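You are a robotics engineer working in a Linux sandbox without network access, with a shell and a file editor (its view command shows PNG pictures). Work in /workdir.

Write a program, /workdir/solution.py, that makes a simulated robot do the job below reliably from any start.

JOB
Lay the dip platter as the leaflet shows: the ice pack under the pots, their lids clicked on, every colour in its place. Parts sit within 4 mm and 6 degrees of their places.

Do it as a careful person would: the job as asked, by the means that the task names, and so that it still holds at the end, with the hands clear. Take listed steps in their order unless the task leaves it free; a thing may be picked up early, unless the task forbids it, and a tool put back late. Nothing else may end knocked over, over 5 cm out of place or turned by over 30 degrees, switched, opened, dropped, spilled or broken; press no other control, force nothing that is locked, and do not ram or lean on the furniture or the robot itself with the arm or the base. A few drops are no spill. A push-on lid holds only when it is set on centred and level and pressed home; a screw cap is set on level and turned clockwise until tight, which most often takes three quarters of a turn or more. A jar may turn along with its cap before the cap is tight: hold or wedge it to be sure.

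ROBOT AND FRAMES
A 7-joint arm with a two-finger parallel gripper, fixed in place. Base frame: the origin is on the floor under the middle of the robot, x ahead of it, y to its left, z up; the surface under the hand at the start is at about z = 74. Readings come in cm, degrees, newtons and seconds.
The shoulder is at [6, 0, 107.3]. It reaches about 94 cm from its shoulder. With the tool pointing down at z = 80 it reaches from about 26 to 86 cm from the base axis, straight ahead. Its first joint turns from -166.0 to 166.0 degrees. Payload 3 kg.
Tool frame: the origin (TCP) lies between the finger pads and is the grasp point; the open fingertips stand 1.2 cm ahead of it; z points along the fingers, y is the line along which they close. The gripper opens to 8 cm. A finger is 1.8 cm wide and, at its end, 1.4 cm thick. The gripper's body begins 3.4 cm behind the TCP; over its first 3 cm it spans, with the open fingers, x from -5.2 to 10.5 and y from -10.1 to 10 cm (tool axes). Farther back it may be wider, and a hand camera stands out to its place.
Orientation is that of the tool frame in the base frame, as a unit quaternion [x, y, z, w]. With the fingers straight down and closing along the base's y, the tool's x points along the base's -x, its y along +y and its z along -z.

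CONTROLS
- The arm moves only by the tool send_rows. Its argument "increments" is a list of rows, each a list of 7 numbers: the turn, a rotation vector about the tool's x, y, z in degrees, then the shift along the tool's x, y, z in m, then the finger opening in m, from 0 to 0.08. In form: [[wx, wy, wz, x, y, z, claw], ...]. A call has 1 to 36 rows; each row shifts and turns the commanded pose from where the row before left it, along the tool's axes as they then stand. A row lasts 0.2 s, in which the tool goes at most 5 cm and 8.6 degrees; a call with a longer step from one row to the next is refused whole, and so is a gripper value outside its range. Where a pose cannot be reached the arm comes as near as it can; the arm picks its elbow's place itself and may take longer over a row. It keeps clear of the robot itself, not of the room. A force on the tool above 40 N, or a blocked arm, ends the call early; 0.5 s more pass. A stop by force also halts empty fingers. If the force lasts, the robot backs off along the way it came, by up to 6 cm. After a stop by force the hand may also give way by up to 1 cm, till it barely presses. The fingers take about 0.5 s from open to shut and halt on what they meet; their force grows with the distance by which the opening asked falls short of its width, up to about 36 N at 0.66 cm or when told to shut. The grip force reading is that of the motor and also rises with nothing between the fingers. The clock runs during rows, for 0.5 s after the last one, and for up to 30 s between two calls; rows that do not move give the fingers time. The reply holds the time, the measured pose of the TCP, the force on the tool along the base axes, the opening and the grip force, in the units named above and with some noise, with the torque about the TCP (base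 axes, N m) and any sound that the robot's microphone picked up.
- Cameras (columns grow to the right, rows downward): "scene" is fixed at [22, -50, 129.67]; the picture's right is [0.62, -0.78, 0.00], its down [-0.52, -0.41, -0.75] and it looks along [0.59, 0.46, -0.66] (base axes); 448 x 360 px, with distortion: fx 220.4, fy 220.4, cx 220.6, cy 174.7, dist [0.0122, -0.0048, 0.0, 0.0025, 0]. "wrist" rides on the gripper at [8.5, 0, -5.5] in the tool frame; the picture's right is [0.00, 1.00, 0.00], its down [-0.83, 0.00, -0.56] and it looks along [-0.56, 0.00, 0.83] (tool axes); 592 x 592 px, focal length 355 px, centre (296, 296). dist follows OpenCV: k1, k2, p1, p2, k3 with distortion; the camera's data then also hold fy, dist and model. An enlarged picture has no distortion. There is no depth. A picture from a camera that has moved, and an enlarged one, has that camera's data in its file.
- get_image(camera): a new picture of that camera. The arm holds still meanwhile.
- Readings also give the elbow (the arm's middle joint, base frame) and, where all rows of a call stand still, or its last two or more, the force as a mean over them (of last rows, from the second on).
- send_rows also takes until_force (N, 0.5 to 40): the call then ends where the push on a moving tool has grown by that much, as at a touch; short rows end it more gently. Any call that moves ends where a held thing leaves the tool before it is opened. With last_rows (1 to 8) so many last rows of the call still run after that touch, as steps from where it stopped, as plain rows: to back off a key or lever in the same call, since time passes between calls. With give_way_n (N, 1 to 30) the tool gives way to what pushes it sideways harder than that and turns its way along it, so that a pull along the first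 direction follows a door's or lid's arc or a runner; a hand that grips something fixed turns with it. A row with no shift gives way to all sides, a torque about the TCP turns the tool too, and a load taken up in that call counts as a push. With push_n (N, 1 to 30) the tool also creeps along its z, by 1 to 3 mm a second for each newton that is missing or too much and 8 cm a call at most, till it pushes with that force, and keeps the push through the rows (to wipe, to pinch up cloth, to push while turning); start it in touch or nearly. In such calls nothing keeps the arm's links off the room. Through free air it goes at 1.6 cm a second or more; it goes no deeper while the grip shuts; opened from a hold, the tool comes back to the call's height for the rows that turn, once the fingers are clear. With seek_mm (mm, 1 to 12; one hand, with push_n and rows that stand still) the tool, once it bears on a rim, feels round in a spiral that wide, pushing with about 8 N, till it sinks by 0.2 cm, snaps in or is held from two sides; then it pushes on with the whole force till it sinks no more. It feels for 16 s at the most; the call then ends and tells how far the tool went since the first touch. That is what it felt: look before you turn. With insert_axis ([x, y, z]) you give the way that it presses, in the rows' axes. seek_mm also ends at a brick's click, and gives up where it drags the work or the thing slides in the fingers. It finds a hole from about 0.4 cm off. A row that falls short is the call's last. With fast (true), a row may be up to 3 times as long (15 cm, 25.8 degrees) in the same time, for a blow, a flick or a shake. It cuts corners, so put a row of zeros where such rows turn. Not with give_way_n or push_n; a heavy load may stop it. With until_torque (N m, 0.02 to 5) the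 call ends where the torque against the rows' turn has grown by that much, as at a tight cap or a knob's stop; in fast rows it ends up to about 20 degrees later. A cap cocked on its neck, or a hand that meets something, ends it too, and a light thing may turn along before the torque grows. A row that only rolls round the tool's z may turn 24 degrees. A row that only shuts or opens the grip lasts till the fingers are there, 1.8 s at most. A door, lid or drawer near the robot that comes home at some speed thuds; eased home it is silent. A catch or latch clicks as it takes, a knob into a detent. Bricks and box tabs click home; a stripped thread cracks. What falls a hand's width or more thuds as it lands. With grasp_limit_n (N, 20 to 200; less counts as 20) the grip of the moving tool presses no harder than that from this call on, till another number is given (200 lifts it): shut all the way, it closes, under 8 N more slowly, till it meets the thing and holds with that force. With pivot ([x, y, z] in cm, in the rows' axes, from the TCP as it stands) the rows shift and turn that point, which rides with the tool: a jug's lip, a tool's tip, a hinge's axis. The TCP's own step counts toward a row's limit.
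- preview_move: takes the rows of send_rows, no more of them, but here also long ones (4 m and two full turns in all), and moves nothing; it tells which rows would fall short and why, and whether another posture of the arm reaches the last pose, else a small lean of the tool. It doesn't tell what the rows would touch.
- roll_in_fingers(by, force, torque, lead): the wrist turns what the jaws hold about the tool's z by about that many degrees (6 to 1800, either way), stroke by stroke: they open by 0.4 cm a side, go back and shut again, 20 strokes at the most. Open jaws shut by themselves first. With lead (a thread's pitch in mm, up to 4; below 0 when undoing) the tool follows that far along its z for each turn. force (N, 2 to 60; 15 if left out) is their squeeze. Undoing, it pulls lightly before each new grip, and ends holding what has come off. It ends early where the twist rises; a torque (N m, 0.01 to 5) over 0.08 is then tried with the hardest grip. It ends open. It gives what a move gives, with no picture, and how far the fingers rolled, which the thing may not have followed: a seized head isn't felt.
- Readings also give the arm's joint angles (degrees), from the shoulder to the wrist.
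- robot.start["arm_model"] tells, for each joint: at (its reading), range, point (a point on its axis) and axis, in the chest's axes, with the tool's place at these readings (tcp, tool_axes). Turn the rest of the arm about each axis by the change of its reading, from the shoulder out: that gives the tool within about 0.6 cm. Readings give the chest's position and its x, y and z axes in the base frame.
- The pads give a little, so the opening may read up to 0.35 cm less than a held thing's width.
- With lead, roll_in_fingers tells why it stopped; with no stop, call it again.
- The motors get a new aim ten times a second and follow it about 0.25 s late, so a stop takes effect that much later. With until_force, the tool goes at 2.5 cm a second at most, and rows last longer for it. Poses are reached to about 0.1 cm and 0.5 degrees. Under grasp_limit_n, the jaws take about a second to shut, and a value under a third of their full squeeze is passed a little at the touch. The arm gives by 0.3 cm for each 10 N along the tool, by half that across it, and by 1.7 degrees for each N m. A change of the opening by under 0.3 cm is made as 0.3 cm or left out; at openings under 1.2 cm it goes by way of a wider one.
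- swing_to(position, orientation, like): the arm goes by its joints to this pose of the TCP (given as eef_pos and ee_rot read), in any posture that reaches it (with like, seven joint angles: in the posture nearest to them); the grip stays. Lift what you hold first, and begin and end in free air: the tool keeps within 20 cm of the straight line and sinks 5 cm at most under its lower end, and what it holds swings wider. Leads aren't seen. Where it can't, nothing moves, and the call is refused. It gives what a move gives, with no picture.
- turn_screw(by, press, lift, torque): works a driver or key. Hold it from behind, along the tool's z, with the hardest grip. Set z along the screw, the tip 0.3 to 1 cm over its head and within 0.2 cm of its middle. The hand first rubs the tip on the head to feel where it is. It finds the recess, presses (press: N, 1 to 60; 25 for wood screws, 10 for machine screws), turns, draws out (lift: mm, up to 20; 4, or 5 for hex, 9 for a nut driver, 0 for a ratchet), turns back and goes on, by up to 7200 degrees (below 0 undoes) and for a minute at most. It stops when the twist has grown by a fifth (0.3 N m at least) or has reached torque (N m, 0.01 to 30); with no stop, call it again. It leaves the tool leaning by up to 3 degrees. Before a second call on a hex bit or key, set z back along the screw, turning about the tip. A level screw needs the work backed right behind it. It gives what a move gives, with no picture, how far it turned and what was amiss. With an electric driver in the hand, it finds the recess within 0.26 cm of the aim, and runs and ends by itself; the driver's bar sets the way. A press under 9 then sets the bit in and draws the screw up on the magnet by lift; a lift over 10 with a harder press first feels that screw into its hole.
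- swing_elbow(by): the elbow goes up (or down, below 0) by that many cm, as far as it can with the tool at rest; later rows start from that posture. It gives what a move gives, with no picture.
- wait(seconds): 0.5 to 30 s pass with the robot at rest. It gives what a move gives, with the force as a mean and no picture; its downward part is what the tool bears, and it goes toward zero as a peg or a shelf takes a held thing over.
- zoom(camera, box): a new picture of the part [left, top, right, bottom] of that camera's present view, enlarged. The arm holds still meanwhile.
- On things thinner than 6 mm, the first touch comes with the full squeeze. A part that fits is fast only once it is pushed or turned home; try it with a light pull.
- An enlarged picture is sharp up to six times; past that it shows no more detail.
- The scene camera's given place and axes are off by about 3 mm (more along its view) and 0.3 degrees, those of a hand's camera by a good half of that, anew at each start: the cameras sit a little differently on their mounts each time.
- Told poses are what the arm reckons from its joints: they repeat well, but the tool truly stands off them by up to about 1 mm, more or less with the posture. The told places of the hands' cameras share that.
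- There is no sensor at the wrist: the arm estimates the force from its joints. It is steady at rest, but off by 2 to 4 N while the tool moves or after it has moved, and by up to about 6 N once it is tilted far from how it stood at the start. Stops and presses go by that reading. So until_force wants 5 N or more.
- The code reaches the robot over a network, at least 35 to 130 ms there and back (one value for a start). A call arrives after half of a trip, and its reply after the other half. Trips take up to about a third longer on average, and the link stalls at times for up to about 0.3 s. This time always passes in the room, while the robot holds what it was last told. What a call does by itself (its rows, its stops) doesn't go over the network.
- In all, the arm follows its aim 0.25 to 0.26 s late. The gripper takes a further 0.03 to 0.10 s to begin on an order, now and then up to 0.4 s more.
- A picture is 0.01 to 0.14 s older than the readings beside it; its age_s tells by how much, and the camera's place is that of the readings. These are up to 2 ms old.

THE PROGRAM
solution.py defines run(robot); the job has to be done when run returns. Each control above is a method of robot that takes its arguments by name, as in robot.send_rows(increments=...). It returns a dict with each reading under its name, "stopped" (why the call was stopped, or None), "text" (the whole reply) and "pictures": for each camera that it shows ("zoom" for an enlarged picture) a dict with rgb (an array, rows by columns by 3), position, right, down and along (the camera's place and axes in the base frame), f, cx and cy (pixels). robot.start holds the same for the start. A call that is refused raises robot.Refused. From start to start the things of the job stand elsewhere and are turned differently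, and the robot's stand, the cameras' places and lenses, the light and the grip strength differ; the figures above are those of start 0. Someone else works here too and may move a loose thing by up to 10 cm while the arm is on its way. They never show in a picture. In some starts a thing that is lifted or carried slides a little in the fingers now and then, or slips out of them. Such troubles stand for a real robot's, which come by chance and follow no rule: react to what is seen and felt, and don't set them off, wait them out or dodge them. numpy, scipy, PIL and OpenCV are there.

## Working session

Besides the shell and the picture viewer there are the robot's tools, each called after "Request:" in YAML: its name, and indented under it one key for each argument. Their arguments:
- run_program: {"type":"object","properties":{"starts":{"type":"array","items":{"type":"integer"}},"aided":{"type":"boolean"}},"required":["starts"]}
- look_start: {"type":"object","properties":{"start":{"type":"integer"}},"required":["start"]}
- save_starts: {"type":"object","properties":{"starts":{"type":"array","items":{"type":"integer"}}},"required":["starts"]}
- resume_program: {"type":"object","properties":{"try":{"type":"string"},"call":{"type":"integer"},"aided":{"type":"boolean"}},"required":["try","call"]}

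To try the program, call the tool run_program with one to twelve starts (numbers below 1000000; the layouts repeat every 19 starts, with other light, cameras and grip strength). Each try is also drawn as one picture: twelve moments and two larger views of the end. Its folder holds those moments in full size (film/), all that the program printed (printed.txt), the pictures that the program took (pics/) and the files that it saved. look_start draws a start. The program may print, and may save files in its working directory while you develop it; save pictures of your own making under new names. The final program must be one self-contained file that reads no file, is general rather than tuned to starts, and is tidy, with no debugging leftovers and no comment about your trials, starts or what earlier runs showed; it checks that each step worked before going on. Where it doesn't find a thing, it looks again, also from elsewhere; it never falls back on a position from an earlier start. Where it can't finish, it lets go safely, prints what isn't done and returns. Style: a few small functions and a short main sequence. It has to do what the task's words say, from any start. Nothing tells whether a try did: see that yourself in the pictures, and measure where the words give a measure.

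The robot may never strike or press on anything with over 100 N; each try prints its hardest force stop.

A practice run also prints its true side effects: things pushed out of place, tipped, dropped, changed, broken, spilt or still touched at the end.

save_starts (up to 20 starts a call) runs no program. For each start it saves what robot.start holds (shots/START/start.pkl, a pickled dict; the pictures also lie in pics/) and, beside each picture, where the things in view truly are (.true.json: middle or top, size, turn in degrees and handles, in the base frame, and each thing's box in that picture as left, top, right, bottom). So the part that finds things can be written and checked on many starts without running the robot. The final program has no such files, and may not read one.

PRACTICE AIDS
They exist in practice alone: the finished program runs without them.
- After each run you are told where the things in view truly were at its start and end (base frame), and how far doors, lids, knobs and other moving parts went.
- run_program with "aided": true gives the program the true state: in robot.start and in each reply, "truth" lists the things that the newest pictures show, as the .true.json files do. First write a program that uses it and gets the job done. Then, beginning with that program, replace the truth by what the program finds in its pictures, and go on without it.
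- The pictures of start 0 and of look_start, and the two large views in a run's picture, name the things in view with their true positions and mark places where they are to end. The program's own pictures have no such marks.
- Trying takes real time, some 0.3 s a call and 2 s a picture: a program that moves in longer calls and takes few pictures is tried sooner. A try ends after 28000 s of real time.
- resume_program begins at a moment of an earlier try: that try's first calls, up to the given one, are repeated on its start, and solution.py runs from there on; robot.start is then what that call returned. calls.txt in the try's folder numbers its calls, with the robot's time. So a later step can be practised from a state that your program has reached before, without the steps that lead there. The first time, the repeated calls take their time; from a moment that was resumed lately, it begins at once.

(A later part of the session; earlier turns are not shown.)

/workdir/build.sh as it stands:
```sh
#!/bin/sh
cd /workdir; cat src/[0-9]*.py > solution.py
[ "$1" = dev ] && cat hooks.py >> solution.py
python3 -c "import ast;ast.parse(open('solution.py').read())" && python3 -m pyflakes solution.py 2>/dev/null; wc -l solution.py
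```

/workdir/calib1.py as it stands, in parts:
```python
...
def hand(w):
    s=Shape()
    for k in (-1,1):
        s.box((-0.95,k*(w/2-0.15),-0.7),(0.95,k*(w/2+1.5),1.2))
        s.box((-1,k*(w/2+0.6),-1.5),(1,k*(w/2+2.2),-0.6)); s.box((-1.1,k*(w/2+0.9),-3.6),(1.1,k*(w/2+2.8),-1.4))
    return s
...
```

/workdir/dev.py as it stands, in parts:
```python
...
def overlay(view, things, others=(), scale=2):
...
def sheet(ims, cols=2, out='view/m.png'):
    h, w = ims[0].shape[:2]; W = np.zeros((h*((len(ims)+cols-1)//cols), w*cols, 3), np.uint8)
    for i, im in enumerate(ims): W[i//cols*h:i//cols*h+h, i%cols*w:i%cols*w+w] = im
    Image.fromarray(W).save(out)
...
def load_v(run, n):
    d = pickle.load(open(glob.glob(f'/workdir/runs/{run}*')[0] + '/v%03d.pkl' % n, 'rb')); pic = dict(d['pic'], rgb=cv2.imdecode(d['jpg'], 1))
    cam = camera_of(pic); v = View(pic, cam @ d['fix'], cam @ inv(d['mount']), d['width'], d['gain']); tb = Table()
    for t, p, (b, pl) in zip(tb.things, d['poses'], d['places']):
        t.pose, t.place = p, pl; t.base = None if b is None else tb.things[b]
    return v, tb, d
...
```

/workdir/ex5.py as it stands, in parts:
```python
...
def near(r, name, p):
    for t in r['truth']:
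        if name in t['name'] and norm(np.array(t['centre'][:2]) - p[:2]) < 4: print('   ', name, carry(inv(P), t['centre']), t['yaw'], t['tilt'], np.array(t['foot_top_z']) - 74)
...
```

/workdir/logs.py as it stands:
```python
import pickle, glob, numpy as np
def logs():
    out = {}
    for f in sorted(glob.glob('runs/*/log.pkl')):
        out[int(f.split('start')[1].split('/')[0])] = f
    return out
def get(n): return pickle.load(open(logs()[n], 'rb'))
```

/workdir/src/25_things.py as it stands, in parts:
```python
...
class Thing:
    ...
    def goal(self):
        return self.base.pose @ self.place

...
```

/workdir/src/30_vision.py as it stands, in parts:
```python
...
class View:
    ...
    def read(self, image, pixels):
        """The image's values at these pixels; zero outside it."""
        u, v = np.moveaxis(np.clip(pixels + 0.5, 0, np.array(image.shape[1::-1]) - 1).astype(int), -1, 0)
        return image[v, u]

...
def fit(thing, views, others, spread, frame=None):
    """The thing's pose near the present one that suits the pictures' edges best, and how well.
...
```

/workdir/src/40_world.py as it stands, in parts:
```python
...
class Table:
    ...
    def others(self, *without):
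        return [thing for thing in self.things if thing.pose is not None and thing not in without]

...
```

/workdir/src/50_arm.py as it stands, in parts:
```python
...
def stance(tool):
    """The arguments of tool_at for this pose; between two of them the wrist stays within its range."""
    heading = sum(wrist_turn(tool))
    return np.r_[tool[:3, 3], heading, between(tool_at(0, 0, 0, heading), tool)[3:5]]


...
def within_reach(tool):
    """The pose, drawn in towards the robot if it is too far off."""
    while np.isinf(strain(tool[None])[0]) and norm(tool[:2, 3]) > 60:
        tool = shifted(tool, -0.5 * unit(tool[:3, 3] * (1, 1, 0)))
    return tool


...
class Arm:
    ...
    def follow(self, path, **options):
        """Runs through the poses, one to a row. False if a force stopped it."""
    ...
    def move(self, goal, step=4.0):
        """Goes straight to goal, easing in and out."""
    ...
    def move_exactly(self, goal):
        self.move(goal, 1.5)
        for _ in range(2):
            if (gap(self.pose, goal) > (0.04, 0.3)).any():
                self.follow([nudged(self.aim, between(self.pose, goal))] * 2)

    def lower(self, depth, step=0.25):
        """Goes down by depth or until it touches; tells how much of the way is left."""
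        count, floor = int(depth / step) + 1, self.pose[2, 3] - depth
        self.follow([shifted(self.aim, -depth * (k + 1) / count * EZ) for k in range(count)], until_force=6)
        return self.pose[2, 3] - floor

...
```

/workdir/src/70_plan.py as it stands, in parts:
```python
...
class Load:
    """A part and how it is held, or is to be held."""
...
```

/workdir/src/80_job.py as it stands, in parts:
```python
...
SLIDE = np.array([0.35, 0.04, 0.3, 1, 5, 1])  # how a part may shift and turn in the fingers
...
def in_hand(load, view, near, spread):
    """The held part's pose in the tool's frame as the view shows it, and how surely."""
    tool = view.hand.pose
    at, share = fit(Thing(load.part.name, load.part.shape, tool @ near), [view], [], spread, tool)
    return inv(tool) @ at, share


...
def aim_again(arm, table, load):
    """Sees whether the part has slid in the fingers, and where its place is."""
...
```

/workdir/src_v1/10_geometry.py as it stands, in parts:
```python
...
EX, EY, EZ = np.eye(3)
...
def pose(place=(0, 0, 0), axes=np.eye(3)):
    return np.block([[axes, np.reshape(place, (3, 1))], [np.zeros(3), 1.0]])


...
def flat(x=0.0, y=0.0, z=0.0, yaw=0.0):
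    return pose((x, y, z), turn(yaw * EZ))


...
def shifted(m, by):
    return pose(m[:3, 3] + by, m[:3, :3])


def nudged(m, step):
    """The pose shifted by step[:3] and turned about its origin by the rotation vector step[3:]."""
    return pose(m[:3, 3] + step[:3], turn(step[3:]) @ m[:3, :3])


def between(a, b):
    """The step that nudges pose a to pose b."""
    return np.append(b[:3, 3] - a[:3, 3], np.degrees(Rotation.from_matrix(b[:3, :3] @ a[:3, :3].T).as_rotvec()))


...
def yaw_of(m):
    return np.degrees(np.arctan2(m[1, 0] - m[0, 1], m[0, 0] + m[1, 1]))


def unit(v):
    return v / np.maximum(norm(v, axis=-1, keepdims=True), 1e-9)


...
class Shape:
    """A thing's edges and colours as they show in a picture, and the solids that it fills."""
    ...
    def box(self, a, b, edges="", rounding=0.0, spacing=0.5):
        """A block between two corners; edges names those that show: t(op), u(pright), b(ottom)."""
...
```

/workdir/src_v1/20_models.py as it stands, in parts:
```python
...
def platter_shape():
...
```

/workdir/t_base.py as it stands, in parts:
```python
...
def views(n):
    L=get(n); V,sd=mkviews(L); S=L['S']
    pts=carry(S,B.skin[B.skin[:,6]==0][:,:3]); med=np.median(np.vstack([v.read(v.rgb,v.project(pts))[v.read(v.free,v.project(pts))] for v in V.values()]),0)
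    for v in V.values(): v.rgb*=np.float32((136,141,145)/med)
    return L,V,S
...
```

View /workdir/view/m.png

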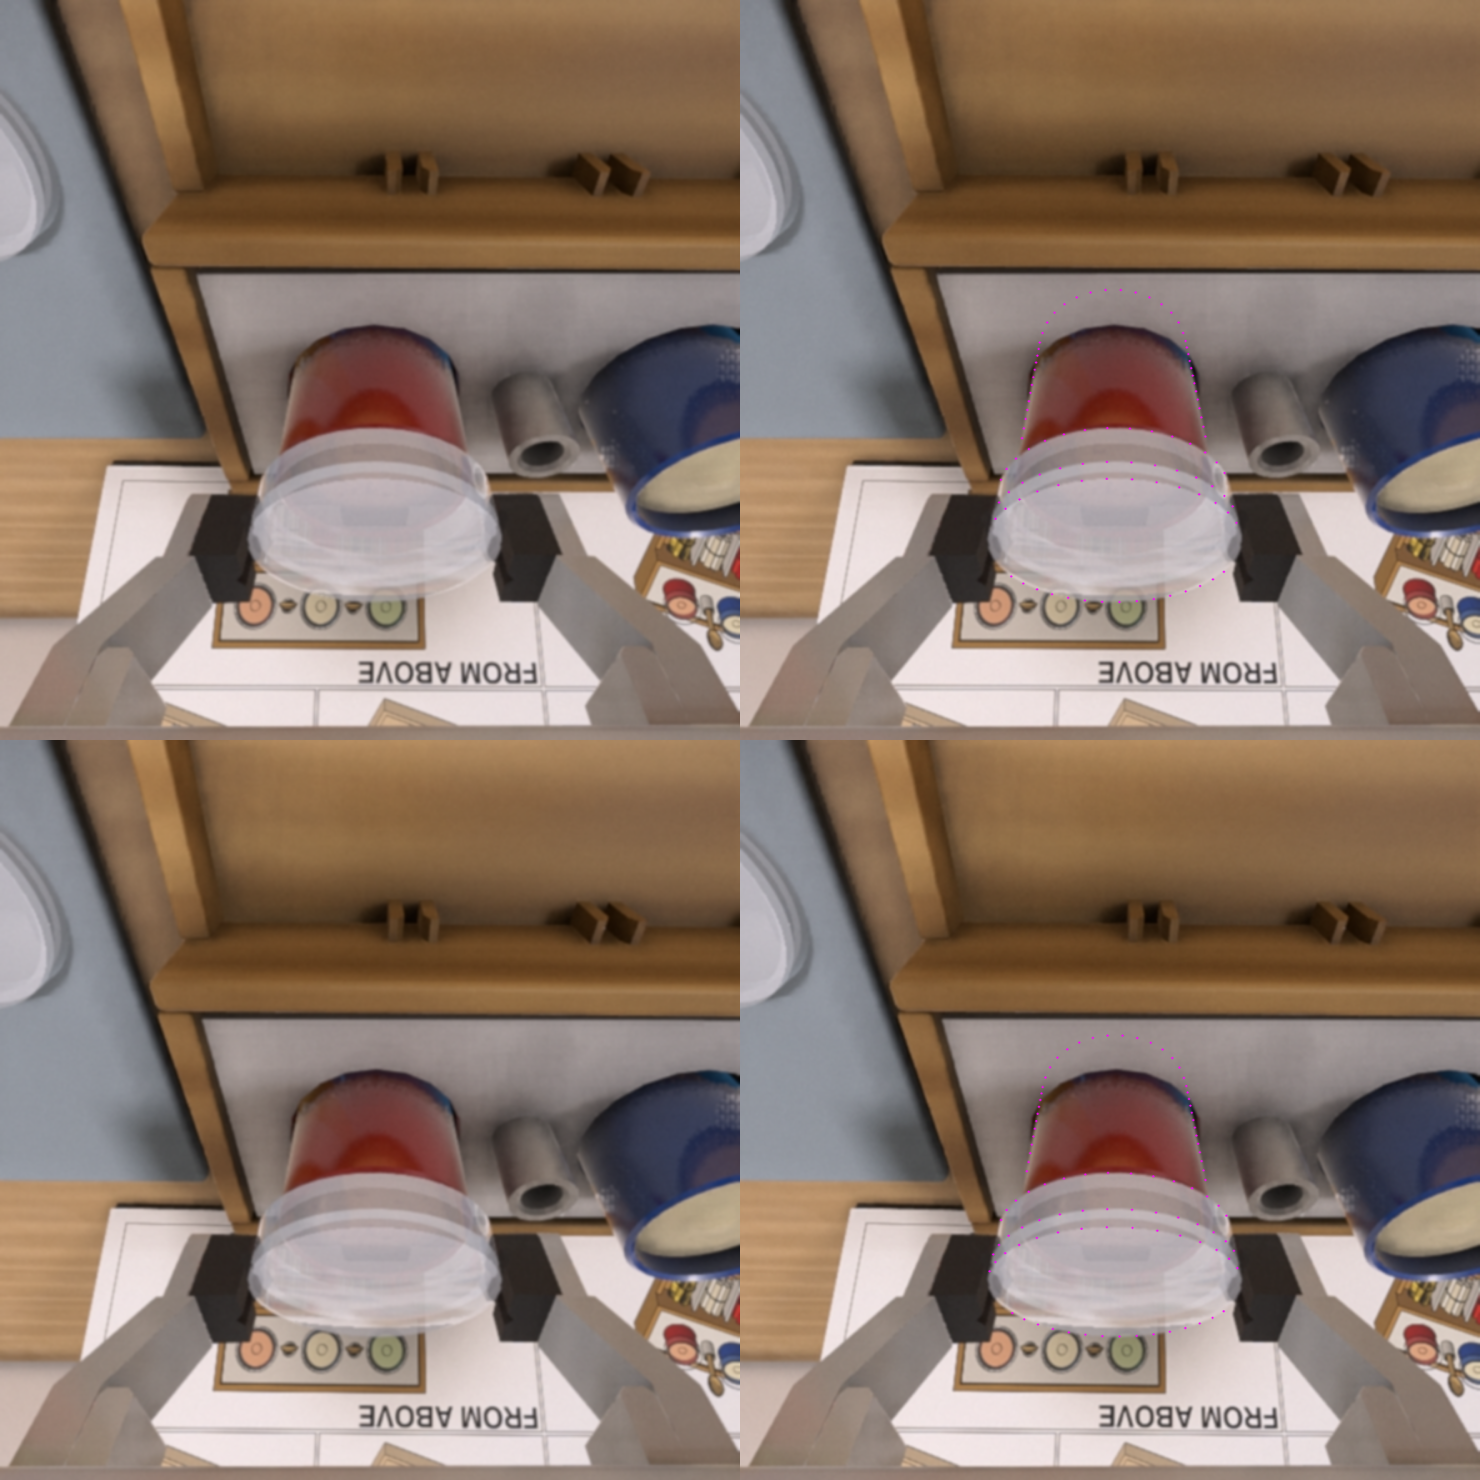

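```bash
cd /workdir && cat > e1.py <<'EOF'
def hook_on(arm, load, err):
    tool = shifted(load.target, err)
    way = unit(np.cross(EZ, tool[:3, 1]))
    low = pose(load.part.goal[:3, 3] + 2.4 * way + err)
    def tilted(angle, by):
        return shifted(nudged(low, np.r_[0, 0, 0, angle * np.cross(EZ, way)]) @ inv(low) @ tool, by)
    arm.move_exactly(tilted(10, 0.3 * way + 1.3 * EZ))
    left = arm.lower(1.1, 0.2)
    a = arm.follow([shifted(arm.aim, -0.2 * k * way) for k in (1, 2, 3)], until_force=6)
    by = arm.aim[:3, 3] - tilted(10, 0)[:3, 3]
    b = arm.follow([tilted(angle, by) for angle in (8, 6, 4, 2, 0)], until_force=6)
    c = arm.follow([shifted(tool, (arm.aim - tool)[2, 3] * EZ)], until_force=6)
    return left, a, by @ way, by[2], b, c, arm.lower(arm.pose[2, 3] - tool[2, 3] + 0.1, 0.2)

def experiment(arm, table):
    load = arm.load
    for dx, dy in [(0, 0), (0.16, 0), (-0.16, 0), (0, 0.16), (0, -0.16), (0.14, 0.14), (-0.14, -0.14), (0.14, -0.14), (-0.14, 0.14), (0, 0)]:
        aim_again(arm, table, load)
        ax = flat(yaw=stance(load.target)[3])[:3, :3]
        r = hook_on(arm, load, ax @ (dx, dy, 0))
        r1 = arm.robot.wait(seconds=0.5)
        print(dx, dy, np.array(r, float), arm.force, arm.heard, [t['centre'] for t in r1.get('truth', []) if 'red dip' in t['name'] or 'platter' in t['name']])
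        arm.move(shifted(arm.aim, 1.3 * EZ), 0.5)
        arm.move(within_reach(shifted(load.target, 5.5 * EZ)), 1.5)
EOF
python3 mk_resume.py 017_start48 46 e1.py
```

```text
(no output)
```

Request:
resume_program:
  try: "017_start48"
  call: 255
  aided: true

```text
start 48: the program ran to its end; ended at 591 s after 130 calls; force stops 0; side effects: dip lid2 is still touched; picture: runs/019_start48/film.png
truly, at the start (base frame, cm): bamboo platter middle [51.3, 52.0, 76.4], turned -45.0 degrees; ice pack middle [28.8, 72.6, 75.7], turned -45.0 degrees; pot holder middle [35.0, 78.8, 77.2], turned -45.0 degrees; blue dip pot middle [71.3, 43.1, 77.4], turned -45.0 degrees; green dip pot middle [76.7, 37.8, 77.4], turned -45.0 degrees; red dip pot middle [86.1, 35.5, 77.2], turned -136.0 degrees; dip spoon middle [86.7, 28.0, 80.4], turned -45.0 degrees; dip spoon middle [81.4, 22.7, 80.4], turned -45.0 degrees; white divider middle [19.8, 72.8, 76.2], turned -45.0 degrees; white divider middle [29.0, 63.6, 76.2], turned -45.0 degrees; white divider middle [17.0, 70.0, 76.2], turned -45.0 degrees; white divider middle [26.2, 60.8, 76.2], turned -45.0 degrees; carrot bundle middle [67.0, 20.8, 76.5], turned -143.0 degrees; cucumber bundle middle [57.7, 17.0, 75.7], turned -148.0 degrees; red pepper bundle middle [62.4, 27.7, 76.5], turned -45.0 degrees; white radish bundle middle [58.5, 31.6, 76.5], turned -45.0 degrees
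truly, at the end (base frame, cm): bamboo platter middle [51.4, 52.1, 76.4], turned -45.0 degrees; ice pack middle [54.8, 55.6, 75.7], turned -45.0 degrees; pot holder middle [55.0, 55.7, 79.4], turned -45.0 degrees; blue dip pot middle [55.1, 55.6, 79.2], turned -152.0 degrees; green dip pot middle [48.8, 61.7, 79.2], turned 40.0 degrees; red dip pot middle [61.1, 49.4, 79.2], turned -55.0 degrees; dip spoon middle [41.3, 29.4, 74.5], turned -60.0 degrees; white divider middle [19.8, 72.8, 76.2], turned -45.0 degrees; white divider middle [29.0, 63.6, 76.2], turned -45.0 degrees; white divider middle [17.0, 70.0, 76.2], turned -45.0 degrees; white divider middle [26.2, 60.8, 76.2], turned -45.0 degrees; clear pot lid middle [65.5, 37.2, 75.5], turned -45.0 degrees; clear pot lid middle [70.8, 31.9, 75.5], turned -45.0 degrees; clear pot lid middle [61.1, 49.4, 87.3], turned 15.0 degrees; platter leaflet middle [69.4, 68.5, 87.3], turned -46.0 degrees; vegetable board middle [72.2, 29.8, 75.5], turned -45.0 degrees
0 0 [-0.01  0.   -0.16  0.22  1.    1.    0.36] [-1.5  0.   0.7]  [[51.3, 52.0, 76.4], [61.4, 49.5, 79.2]]
0.16 0 [0.02 0.   0.05 0.25 1.   1.   0.4 ] [-1.3 -2.7  1.6]  [[51.3, 52.0, 76.4], [61.4, 49.6, 79.3]]
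-0.16 0 [ 0.02  0.   -0.03  0.19  0.    1.    0.36] [-2.1 -1.7  0.9]  [[51.3, 52.1, 76.4], [61.5, 49.5, 79.2]]
0 0.16 [0.01 0.   0.02 0.22 1.   1.   0.33] [-0.9 -2.4  0.8]  [[51.4, 52.1, 76.4], [61.4, 49.6, 79.2]]
0 -0.16 [0.14 0.   0.   0.16 1.   1.   0.31] [-2.8 -1.9  7.5]  [[51.4, 52.1, 76.4], [61.5, 49.5, 79.2]]
0.14 0.14 [0.02 0.   0.08 0.23 1.   1.   0.36] [-1.3 -2.1  0.5]  [[51.4, 52.1, 76.4], [61.4, 49.6, 79.3]]
-0.14 -0.14 [-0.02  1.   -0.33  0.18  1.    1.    0.29] [0.6 0.3 3.4]  [[51.4, 52.1, 76.4], [61.4, 49.5, 79.2]]
0.14 -0.14 [ 0.23  0.   -0.01  0.51  1.    1.    0.34] [-1.8 -1.1  3.7]  [[51.4, 52.1, 76.4], [61.5, 49.5, 79.2]]
-0.14 0.14 [-0.    1.   -0.33  0.15  1.    1.    0.17] [ 0.7 -1.   3.2]  [[51.4, 52.1, 76.4], [61.2, 49.6, 79.2]]
0 0 [ 0.05  1.   -0.22  0.12  1.    1.    0.16] [-0.1  0.5  2.6]  [[51.4, 52.1, 76.4], [61.2, 49.4, 79.2]]
pics 10 calls 130 real 235
```

```bash
cd /workdir; cat t_base.py | head -30; grep -n "ice pack\|lower\|aim\|inhand" runs/017_start46/log.txt | cut -c1-190 | sed -n 1,22p; for r in 39 40; do grep -h "inhand\|^.*plan" runs/017_start$r/log.txt | awk '/plan/{n=$5" "$6} /inhand/{print $1,n,$6,$7,$8,$9,$10,$11,$12,$13,$14,$15}' | grep -v "pot\|lid\|ice" | head -40; done
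```

```text
exec(open('dev.py').read())
B=boards_shape(); LF=leaflet_shape()
def mkviews(L):
    c=L['high1']; mount=inv(pose(c['eef'],c['R']))@camera_of(c); fixes=[]
    names=[k for k in L if k not in('S','leafz')]
    for k in names:
        c=L[k]; cam=camera_of(c); tool=cam@inv(mount)
        p,q=fit(Thing('fingers',finger_edges(8),tool),[View(c,cam,tool,8)],[],[0.2]*3+[0.1]*3,cam)
        fixes.append(between(pose(),inv(cam)@tool@inv(p)@cam))
    fix=nudged(pose(),np.median(fixes,0))
    return {k:View(L[k],camera_of(L[k])@fix,camera_of(L[k])@inv(mount),8) for k in names}, np.std(fixes,0)
def views(n):
    L=get(n); V,sd=mkviews(L); S=L['S']
    pts=carry(S,B.skin[B.skin[:,6]==0][:,:3]); med=np.median(np.vstack([v.read(v.rgb,v.project(pts))[v.read(v.free,v.project(pts))] for v in V.values()]),0)
    for v in V.values(): v.rgb*=np.float32((136,141,145)/med)
    return L,V,S
def name_of(t): return {'pot holder':'pot holder','ice pack':'ice pack','dip spoon':'spoon','white divider':'divider','clear pot lid':'lid','red pepper bundle':'pepper bundle','white radish bundle':'radish bundle','baby corn bundle':'corn bundle','bamboo platter':'platter'}.get(t['name'],t['name'].replace(' dip',''))
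4:  7 c27 t41 search ice pack True [0.76, 0.75, 0.77, 0.75] [-0.82 30.39  0.9 ] ERR [ 0.04 -0.04 -0.17] yaw -0.0 tilt 0/0
24:  8 c31 t76 plan ice pack  pick [135.   5.   5.] put [135.   5.   5.] open 6.0
25:  9 c35 t84 confirm ice pack True [0.83, 0.85, 0.57, 0.58] [-0.87 30.47  1.1 ] ERR [-0.01  0.04  0.03] yaw 0.3 tilt 0/0 
26:  9 c35 t84 plan ice pack  pick [135.   5.   5.] put [135.   5.   5.] open 6.0
28:  9 c39 t90   lower (3.0, 0.4) left 0.07 F [ 0.4 -1.5  1.3]
29: 10 c42 t92   inhand q 0.71 [0.04 0.   0.07 0.03 0.02 0.31] w 5.59 nominal ERR [0.04 0.24 0.06] yaw 0.4 tilt 1/0
30: 11 c47 t99   inhand q 0.74 [ 0.   -0.    0.01  0.   -0.08 -0.01] w 5.59 nominal ERR [-0.    0.24  0.07] yaw 0.7 tilt 0/0
31: 11 c47 t99   inhand q 0.79 [-0.07 -0.02  0.02  0.1   0.12 -0.1 ] w 5.59 nominal ERR [-0.    0.24  0.07] yaw 0.7 tilt 0/0
32: 11 c47 t99   aim ERR [-0.    0.24  0.07] yaw 0.7 tilt 0/0 | base [0.2  0.09 0.03] ERR [-0.15  0.21 -0.14] yaw 0.0 tilt 0/0
34: 11 c51 t105   lower (np.float64(1.6),) left 0.13 F [-1.  -0.9 -0.7]
35: 12 c55 t110 confirm ice pack True [0.57, 0.53, 0.53, 0.59] [5.49 0.13 0.82] ERR [-0.02  0.21 -0.54] yaw 1.2 tilt 0/8 off 0.30 0.8
36: 12 c55 t110 CHECK ice pack off 0.12 1.0
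40: 13 c63 t123   lower (3.0, 0.4) left -0.03 F [ 1.2 -0.5 -0.3]
41: 14 c66 t125   inhand q 0.70 [ 0.05 -0.   -0.02  0.03 -0.06 -0.12] w 1.74 nominal ERR [0.1  0.11 0.  ] yaw -0.0 tilt 0/0
42: 15 c71 t132   inhand q 0.64 [ 0.01 -0.    0.    0.01  0.09 -0.02] w 1.74 nominal ERR [0.06 0.16 0.09] yaw -0.5 tilt 0/0
43: 15 c71 t132   inhand q 0.66 [ 0.03  0.01 -0.01  0.02  0.04 -0.2 ] w 1.74 nominal ERR [0.06 0.16 0.09] yaw -0.5 tilt 0/0
44: 15 c71 t132   aim ERR [0.06 0.16 0.09] yaw -0.5 tilt 0/0 | base [0.49 0.04 0.05] ERR [-0.    0.16 -0.12] yaw 0.5 tilt 0/0
45: 15 c75 t138   lower (1.6,) left 0.23 F [ 1.  -2.7  4.9]
52: 17 c87 t156   lower (3.0, 0.4) left 0.06 F [ 0.7 -3.1  1.2]
53: 18 c90 t158   inhand q 0.54 [-0.03  0.01 -0.08 -0.05 -0.89  0.  ] w 4.74 nominal ERR [ 0.1   0.17 -0.16] yaw 0.6 tilt 0/0
54: 19 c95 t164   inhand q 0.58 [-0.    0.   -0.   -0.   -0.03  0.  ] w 4.74 nominal ERR [ 0.07  0.16 -0.15] yaw 0.6 tilt 1/0
55: 19 c95 t164   inhand q 0.59 [-0.02  0.01  0.    0.02 -0.08 -0.01] w 4.74 nominal ERR [ 0.07  0.16 -0.15] yaw 0.6 tilt 1/0
42 spoon pick 0.51 [-0.01 0.02 -0. -0.11 -0.08 -0.03] w 0.7 nominal
43 spoon pick 0.65 [-0. -0. 0. 0. -0. -0.] w 0.7 nominal
43 spoon pick 0.81 [-0.14 0.02 -0.11 -0.3 -1. -0.4 ] w 0.7
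46 spoon pick 0.53 [-0.08 0.02 -0.06 -0.17 -0.27 -0.03] w 0.7 nominal
47 spoon pick 0.66 [-0. 0. -0. -0. -0.01 0. ] w 0.7
47 spoon pick 0.78 [-0.24 0.02 -0. -0.32 -1.52 -0.43] w 0.7 nominal
50 divider pick 0.76 [-0.08 -0. 0.01 -0.01 0.74 -0.03] w 0.32 nominal
51 divider pick 0.66 [-0.01 0. -0. -0. -0. 0. ] w 0.32
51 divider pick 0.74 [ 0.05 0.01 -0.17 -0.05 -0.7 -0.06] w 0.32
54 divider pick 0.72 [-0.08 -0. 0.06 -0.03 0.65 -0.01] w 0.32 nominal
55 divider pick 0.65 [-0. -0. 0. 0. 0.01 -0. ] w 0.32
55 divider pick 0.77 [ 0.09 0. -0.33 -0.06 -1.59 -0.04] w 0.32
58 divider pick 0.76 [-0.06 -0. -0.07 0.02 -0.4 -0.01] w 0.32 nominal
59 divider pick 0.75 [ 0. -0. 0. 0. 0.1 -0. ] w
59 divider pick 0.77 [ 0.01 0. 0. -0.07 0.26 -0.03] w 0.32
62 divider pick 0.72 [-0.09 -0. -0.06 -0.03 -0.71 0.01] w 0.32 nominal
63 divider pick 0.75 [-0. -0. -0. 0. 0.02 -0. ] w 0.32
63 divider pick 0.76 [ 0.03 -0. -0.02 0. 0.16 -0.02] w 0.32
66 corn bundle 0.43 [-0.12 0. 0.03 -0.01 -0.27 0.19] w 3.36 nominal
67 corn bundle 0.40 [ 0. 0. 0. -0. 0.02 0. ] w
67 corn bundle 0.50 [ 0.06 -0. 0.09 0.04 3.21 0.32] w 3.36
70 radish bundle 0.48 [-0.05 0. 0.01 -0.03 0.86 0.06] w 3.32 nominal
71 radish bundle 0.49 [-0. 0. -0. -0. 0.02 0. ] w 3.32
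71 radish bundle 0.49 [-0.14 -0. -0.07 0.02 -1.35 0.02] w 3.32 nominal
46 spoon pick 0.58 [-0.04 -0.03 -0.03 0.24 -0.29 0.09] w 0.7 nominal
47 spoon pick 0.70 [ 0. 0. -0. -0. 0. 0.] w 0.7
47 spoon pick 0.80 [ 0.02 0. -0.04 0.07 -0.09 0.45] w 0.7
50 spoon pick 0.56 [-0.03 -0.03 -0.02 0.25 -0.28 0.12] w 0.7 nominal
51 spoon pick 0.69 [ 0. 0. -0. -0. 0. 0.] w 0.7
51 spoon pick 0.76 [ 0.01 0. -0.01 0.08 -1.26 0.44] w 0.7
54 divider pick 0.68 [ 0.04 -0. -0. 0.07 0.61 -0.11] w 0.32
55 divider pick 0.49 [-0. -0. -0. 0. 0.03 -0. ] w 0.32
55 divider pick 0.72 [-0.03 -0. -0.28 -0.02 -0.98 -0.01] w 0.32 nominal
58 divider pick 0.73 [-0.11 -0. -0.04 0.07 -0.32 -0.11] w 0.32 nominal
59 divider pick 0.65 [-0. -0. 0. 0. -0.05 -0. ] w 0.32
59 divider pick 0.68 [ 0.1 -0. -0.39 0.02 -2.09 -0.06] w 0.32
62 divider pick 0.68 [-0.01 -0. 0.02 0.05 1.07 -0.1 ] w 0.32
63 divider pick 0.61 [-0. -0. -0. -0. 0.04 -0. ] w 0.32
63 divider pick 0.71 [-0.13 -0. -0.14 0.03 -1.94 -0.03] w 0.32 nominal
66 divider pick 0.73 [-0.11 -0. -0.03 -0.03 -0.71 -0.06] w 0.32 nominal
67 divider pick 0.70 [-0. -0. -0. 0. 0.07 -0. ] w 0.32
67 divider pick 0.71 [ 0.07 -0.01 -0.15 0.18 -0.01 -0.05] w 0.32
70 corn bundle 0.40 [-0.01 0. 0.04 -0.01 0.35 0.21] w 3.36 nominal
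71 corn bundle 0.38 [ 0. 0. 0. -0. 0.03 0. ] w
71 corn bundle 0.44 [-0.18 -0.01 0.13 0.07 1.99 0.23] w 3.34 nominal
74 cucumber bundle 0.29 [ 0.09 -0. 0. 0.03 0.58 -0.09] w 3.04
75 cucumber bundle 0.30 [ 0. -0. 0. 0. 0.01 0. ] w
75 cucumber bundle 0.43 [-0.82 -0.02 0.4 0.2 -1.18 0.57] w 3.04 nominal
78 carrot bundle 0.43 [ 0.02 0. -0.05 -0.01 -0.1 -0.13] w 3.32
79 carrot bundle 0.47 [ 0. -0. 0. 0. 0.02 -0. ] w
79 carrot bundle 0.52 [-0.21 -0.01 -0. 0.06 1.08 -0.15] w 3.32 nominal
```

```bash
cd /workdir && cat > t_x.py <<'EOF'
from dev import *
ims=[]
for run,a,b in [('017_start40',54,55),('017_start40',74,75),('017_start39',46,47)]:
    vb,tb,d=load_v(run,b); k,at,seen=d['load']; part=tb.things[k]
    for n in a,b:
        v,_,_=load_v(run,n); part.pose=v.hand.pose@seen
        ims.append(cv2.resize(overlay(v,[part])[300:1100,192:992],(500,500),interpolation=cv2.INTER_AREA))
sheet([ims[i] for i in (0,2,4,1,3,5)],3)
EOF
OMP_NUM_THREADS=1 python3 t_x.py
```

```text
(no output)
```

View /workdir/view/m.png

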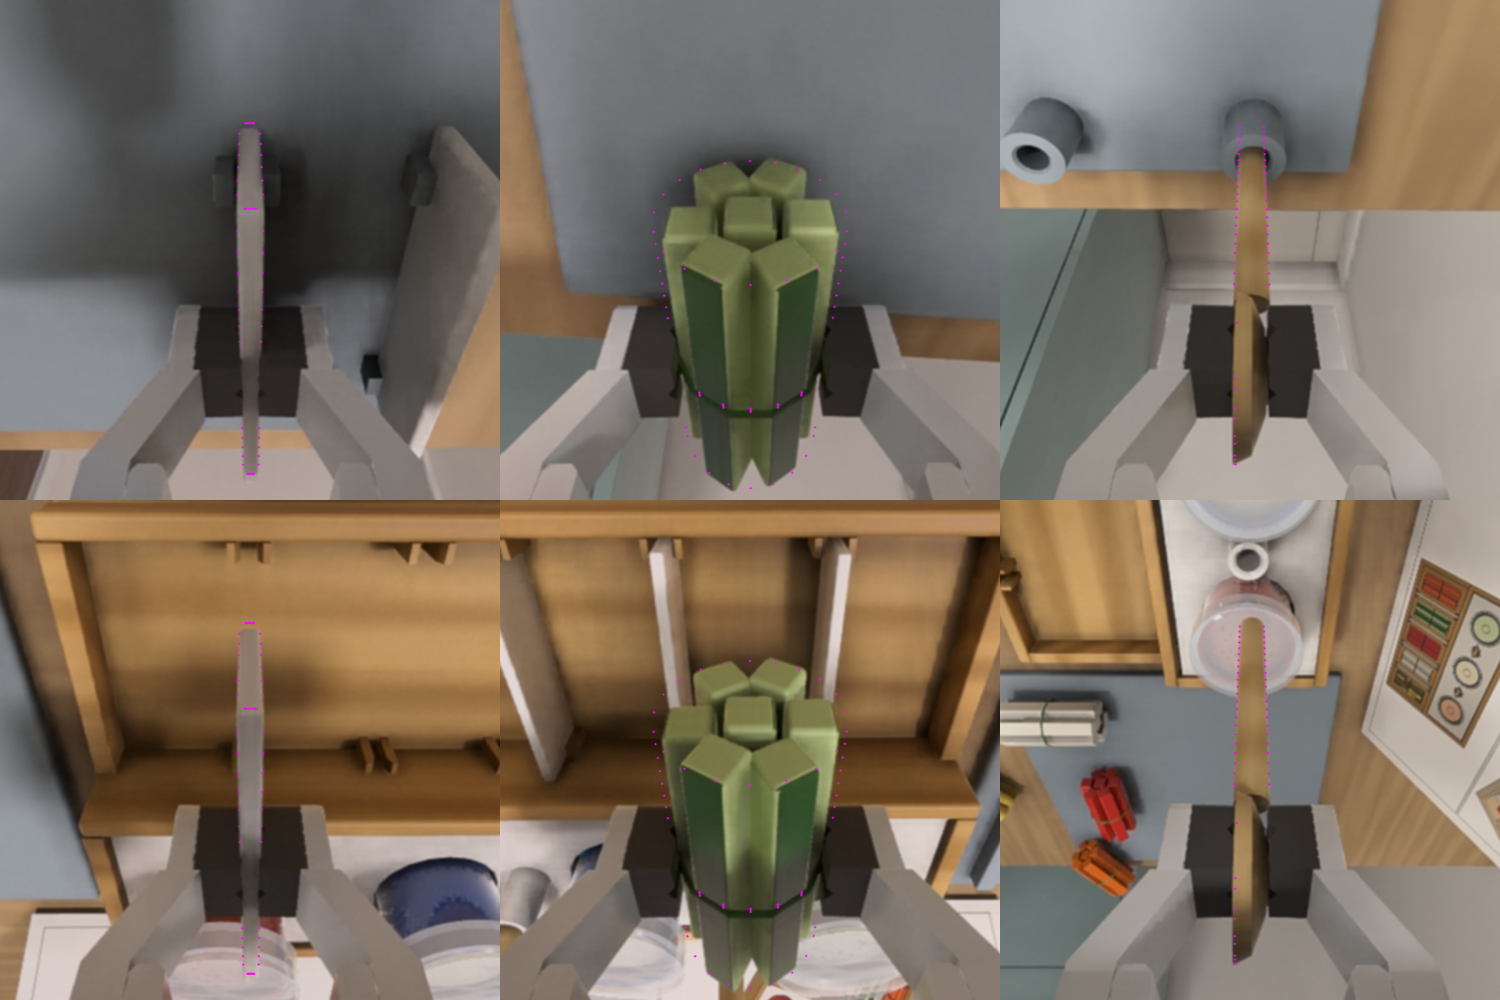

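```bash
cd /workdir && cat > t_x.py <<'EOF'
from dev import *
import re
def slide(part, at, va, vb):
    load=Load(part,at,1,1,flat())
    poses=[in_hand(load,v,at,SLIDE)[0] for v in (va,vb)]
    sh=np.array([[in_hand(load,v,p,SLIDE/100)[1] for p in poses] for v in (va,vb)])
    return between(*poses), sh
for run in ['016_start0','017_start39','017_start40','017_start46','017_start48']:
    prev=None; N=len(glob.glob(f'runs/{run}/v*.pkl'))
    for n in range(9,N+1):
        d=pickle.load(open(f'runs/{run}/v%03d.pkl'%n,'rb'))
        if d['load'] and not prev:
            try: vb,tb,d=load_v(run,n); va,_,_=load_v(run,n-1)
            except Exception as e: print(run,n,e); break
            k,at=d['load'][:2]; s,sh=slide(tb.things[k],at,va,vb)
            g=min(sh[0,0]-sh[0,1],sh[1,1]-sh[1,0])
            if g>0.02: print(run,n,tb.things[k].name,s,sh.ravel(),'%.2f'%g)
        prev=d['load']
va,tb,d=load_v('018_start48',2)
for n in 3,4,8:
    print('real', *slide(tb.things[d['load'][0]],d['load'][1],va,load_v('018_start48',n)[0]))
for run,n in [('017_start46',12),('017_start39',12),('017_start40',12),('017_start48',16)]:
    v,tb,d=load_v(run,n); ice=tb.parts['ice'][0]; o=tb.others(ice)
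    for sp in (0.25,0.25,0.01,0.01,0.01,2),(0.25,0.25,0.25,5,5,2):
        a,q=fit(ice,[v],o,sp); print(run,(between(ice.goal,a).reshape(2,3)@ice.goal[:3,:3]).ravel(),'%.2f'%q)
EOF
OMP_NUM_THREADS=1 python3 t_x.py
```

```text
016_start0 11 ice pack [ 0.    0.    0.04 -0.02  0.02  0.12] [0.83 0.62 0.71 0.79] 0.08
016_start0 15 pot holder [ 0.    0.    0.01  0.06  0.04 -0.14] [0.79 0.73 0.65 0.7 ] 0.05
016_start0 35 lid [-0.   -0.    0.02 -0.08  0.01 -0.  ] [0.83 0.76 0.73 0.76] 0.03
016_start0 64 divider [-0.02 -0.01 -0.46  0.03 -3.53 -0.03] [0.72 0.59 0.52 0.68] 0.12
016_start0 72 divider [ 0.05 -0.01 -0.04  0.17  0.75 -0.01] [0.73 0.64 0.67 0.74] 0.07
017_start39 11 ice pack [-0.   -0.    0.03  0.   -0.09  0.1 ] [0.79 0.67 0.75 0.81] 0.06
017_start39 15 pot holder [ 0.    0.01 -0.    0.    0.03 -0.12] [0.81 0.76 0.67 0.71] 0.04
017_start39 51 divider [-0.07  0.01 -0.05 -0.02 -2.11 -0.1 ] [0.79 0.65 0.62 0.73] 0.12
017_start39 55 divider [-0.01 -0.   -0.21  0.17 -2.95 -0.06] [0.79 0.64 0.64 0.78] 0.14
017_start39 67 corn bundle [ 0.01 -0.02  0.    0.11 -0.53  0.59] [0.46 0.42 0.45 0.51] 0.04
017_start40 11 ice pack [ 0.   -0.    0.02  0.05  0.12  0.03] [0.82 0.73 0.77 0.82] 0.04
017_start40 15 pot holder [ 0.    0.    0.    0.04  0.06 -0.15] [0.79 0.73 0.63 0.68] 0.05
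017_start40 47 spoon [ 0.31  0.02 -0.07 -0.18  1.75  0.15] [0.72 0.67 0.75 0.8 ] 0.05
017_start40 55 divider [-0.04  0.01 -0.26 -0.31 -1.06 -0.05] [0.68 0.61 0.49 0.71] 0.07
017_start40 59 divider [ 0.11  0.01 -0.39 -0.26 -1.93 -0.04] [0.74 0.57 0.64 0.68] 0.04
017_start40 63 divider [ 0.61  0.01 -0.13 -0.32  4.67 -0.07] [0.7  0.5  0.6  0.66] 0.05
017_start40 67 divider [ 0.09 -0.02 -0.15  0.41  0.01 -0.01] [0.73 0.58 0.65 0.73] 0.08
017_start40 75 cucumber bundle [-0.07  0.03  0.07 -0.19  1.16 -0.45] [0.43 0.4  0.42 0.44] 0.02
017_start46 11 ice pack [-0.12 -0.02  0.02  0.15  0.13 -0.12] [0.75 0.68 0.68 0.8 ] 0.07
017_start46 15 pot holder [ 0.02  0.01 -0.    0.05  0.05 -0.16] [0.7  0.66 0.61 0.67] 0.03
017_start46 43 green pot [-0.19 -0.06  0.07  0.43 -0.81  0.02] [0.52 0.46 0.52 0.55] 0.03
017_start46 51 green pot [ 0.19 -0.1   0.11  0.65  2.09 -0.12] [0.37 0.29 0.26 0.4 ] 0.08
017_start46 59 green pot [ 0.06 -0.12  0.06  1.32  0.53  0.07] [0.36 0.34 0.31 0.36] 0.02
017_start48 11 pot holder [ 0.03  0.01 -0.01  0.06  0.16 -0.11] [0.8  0.73 0.66 0.71] 0.05
017_start48 15 ice pack [-0.    0.    0.05 -0.02 -0.06  0.14] [0.79 0.63 0.71 0.78] 0.07
017_start48 19 pot holder [-0.01  0.   -0.   -0.1   0.19 -0.14] [0.84 0.78 0.61 0.66] 0.04
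017_start48 71 spoon [-0.15  0.02  0.14 -0.08 -0.45  0.03] [0.77 0.67 0.74 0.82] 0.08
real [ 0.03  0.01  0.   -0.34  2.47  0.07] [[0.76 0.31]
 [0.28 0.76]]
real [ 0.04  0.01 -0.01 -0.52  3.21  0.1 ] [[0.75 0.29]
 [0.27 0.75]]
real [ 0.07  0.01 -0.02 -0.64  4.97  0.16] [[0.75 0.23]
 [0.14 0.71]]
017_start46 [ 0.3  -0.   -0.    0.   -0.   -0.87] 0.60
017_start46 [ 0.39  0.28 -0.16  2.67 -7.92 -1.4 ] 0.59
017_start39 [ 0.05  0.03 -0.   -0.    0.    0.3 ] 0.65
017_start39 [-0.01  0.14 -0.44  2.14  0.04 -0.2 ] 0.69
017_start40 [ 0.07 -0.15 -0.   -0.    0.    1.01] 0.58
017_start40 [ 0.01  0.15 -0.56  1.85 -0.44  0.88] 0.65
017_start48 [-0.    0.11 -0.    0.   -0.   -0.24] 0.69
017_start48 [ 0.03  0.23 -0.21  0.59 -0.97 -0.66] 0.61
```

```bash
cd /workdir && cat > t_y.py <<'EOF'
exec(open('t_base.py').read())
for n in range(19,38):
    L,V,S=views(n)
    if n==19: print(list(V))
    hi=[v for k,v in V.items() if k.startswith('high')]; near=[v for k,v in V.items() if not k.startswith('high') and 'leaf' not in k]
    b=Thing('boards',B,nudged(S,np.r_[0.2,0.1,0.1,0,0,0.2]))
    a,q=fit(b,hi,[],(0.6,0.6,0.3,0.3,0.3,3)); b.pose=flat(*a[:3,3],yaw_of(a))
    c,q2=fit(b,near,[],(0.3,0.3,0.3,0.01,0.01,0.4))
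    p=Thing('platter',platter_shape(),c); e,q3=fit(p,near[1:2],[],(0.3,0.3,0.3,0.01,0.01,0.5))
    f=lambda a:(between(S,a).reshape(2,3)@S[:3,:3]).ravel()
    print(n%19,'r %.0f'%norm(S[:2,3]),f(a),'%.2f'%q,f(c)[[0,1,2,5]],'%.2f'%q2,f(e)[[0,1,2,5]],'%.2f'%q3)
EOF
OMP_NUM_THREADS=1 python3 t_y.py
```

```text
['high0', 'high1', 'high2', 'left', 'plat', 'leaf', 'right', 'front']
0 r 68 [-0.36  0.28 -0.   -0.21  0.18  0.47] 0.63 [ 0.    0.12 -0.11  0.01] 0.62 [-0.26  0.04 -0.08  0.17] 0.80
1 r 68 [-0.18  0.23 -0.05 -0.07 -0.12  0.3 ] 0.62 [-0.03  0.2  -0.14  0.17] 0.62 [-0.03  0.16 -0.06  0.22] 0.85
2 r 69 [-0.11  0.05 -0.05  0.04 -0.12  0.14] 0.71 [ 0.01 -0.04 -0.1  -0.02] 0.64 [-0.02 -0.08 -0.02  0.02] 0.85
3 r 70 [-0.43  0.01 -0.02  0.1  -0.07  0.47] 0.67 [-0.29 -0.09 -0.12  0.41] 0.56 [-0.01 -0.16  0.03 -0.28] 0.87
4 r 71 [-0.26  0.06 -0.03 -0.19 -0.07  0.41] 0.67 [ 0.02  0.04 -0.14  0.01] 0.62 [ 0.01  0.03 -0.05  0.01] 0.82
5 r 69 [-0.22  0.18 -0.09 -0.06 -0.05  0.08] 0.73 [-0.08  0.18 -0.2   0.02] 0.64 [-0.08  0.15 -0.14  0.15] 0.83
6 r 68 [-0.16  0.01 -0.06  0.01 -0.1   0.07] 0.71 [-0.01  0.02 -0.12  0.03] 0.68 [-0.03  0.   -0.04  0.01] 0.87
7 r 70 [-0.11  0.13 -0.07  0.01 -0.34  0.14] 0.74 [-0.07  0.13 -0.09  0.17] 0.66 [-0.06  0.11  0.01  0.09] 0.86
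8 r 73 [-0.17  0.01 -0.08 -0.04 -0.14  0.21] 0.75 [-0.01 -0.03 -0.08 -0.  ] 0.64 [-0.   -0.04 -0.01  0.01] 0.85
9 r 69 [ 0.03 -0.22  0.04  0.08 -0.16 -0.2 ] 0.66 [ 0.05 -0.11 -0.13  0.  ] 0.63 [ 0.   -0.11 -0.04 -0.07] 0.84
10 r 73 [-0.05  0.1  -0.04 -0.06 -0.02 -0.02] 0.74 [ 0.07  0.08 -0.1   0.  ] 0.61 [ 0.05  0.07 -0.03 -0.  ] 0.82
11 r 71 [-0.2   0.05  0.01  0.02 -0.19  0.25] 0.71 [-0.    0.03 -0.08  0.04] 0.62 [-0.02  0.04 -0.01  0.02] 0.85
12 r 68 [-0.08  0.11 -0.04 -0.03 -0.12  0.12] 0.72 [ 0.    0.08 -0.1   0.07] 0.66 [-0.01  0.07 -0.03  0.05] 0.85
13 r 70 [-0.16 -0.03 -0.15 -0.1  -0.13  0.16] 0.70 [-0.03  0.01 -0.12  0.05] 0.66 [-0.04  0.01 -0.02  0.03] 0.85
14 r 69 [-0.26  0.19 -0.16 -0.29 -0.06  0.16] 0.65 [-0.03  0.12 -0.12 -0.  ] 0.66 [-0.04  0.1  -0.07 -0.02] 0.84
15 r 69 [-0.19  0.02 -0.14 -0.07  0.06  0.05] 0.69 [ 0.01 -0.02 -0.12 -0.1 ] 0.66 [ 0.   -0.05 -0.03 -0.12] 0.84
16 r 70 [-0.06 -0.03 -0.04  0.12 -0.2   0.17] 0.68 [ 0.02  0.02 -0.13  0.05] 0.63 [-0.    0.01 -0.06 -0.03] 0.85
17 r 70 [-0.32  0.15 -0.2  -0.22  0.04  0.4 ] 0.66 [-0.08  0.05 -0.11 -0.01] 0.64 [-0.08  0.02 -0.07  0.04] 0.81
18 r 69 [-0.14  0.07 -0.12 -0.04 -0.13  0.19] 0.67 [ 0.01  0.06 -0.14  0.05] 0.64 [-0.    0.06 -0.06 -0.05] 0.86
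```

```bash
cd /workdir && cat > t_y.py <<'EOF'
exec(open('t_base.py').read())
def mk(r):
    s=Shape()
    for side in (-1,1):
        a, b = np.array([(-13.9, 16.63 * side, 0), (11.8, 44.33 * side, 0.8)]); s.box(a,b,"t",r,spacing=1.2)
    return s
R={r:[] for r in (0,0.15,0.3)}
for n in range(19,38):
    L,V,S=views(n)
    hi=[v for k,v in V.items() if k.startswith('high')]; near=[v for k,v in V.items() if not k.startswith('high') and 'leaf' not in k]
    for r in R:
        b=Thing('boards',mk(r),nudged(S,np.r_[0.2,0.1,0.1,0,0,0.2]))
        a,q=fit(b,hi,[],(0.6,0.6,0.3,0.3,0.3,3)); b.pose=flat(*a[:3,3],yaw_of(a))
        c,q2=fit(b,near,[],(0.5,0.5,0.3,0.01,0.01,0.6))
        R[r].append([*(between(S,c).reshape(2,3)@S[:3,:3]).ravel()[[0,1,2,5]],q,q2])
for r in R: a=np.array(R[r]); print(r,a.mean(0),a.std(0),abs(a).max(0))
EOF
OMP_NUM_THREADS=1 python3 t_y.py
```

```text
0 [-0.01  0.04 -0.12  0.02  0.69  0.64] [0.04 0.08 0.03 0.06 0.04 0.02] [0.08 0.19 0.2  0.17 0.75 0.68]
0.15 [-0.01  0.04 -0.05  0.02  0.67  0.57] [0.04 0.08 0.03 0.06 0.03 0.02] [0.08 0.2  0.14 0.17 0.72 0.61]
0.3 [-0.02  0.04  0.12  0.    0.64  0.54] [0.04 0.08 0.05 0.06 0.03 0.02] [0.1  0.21 0.21 0.15 0.7  0.56]
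```

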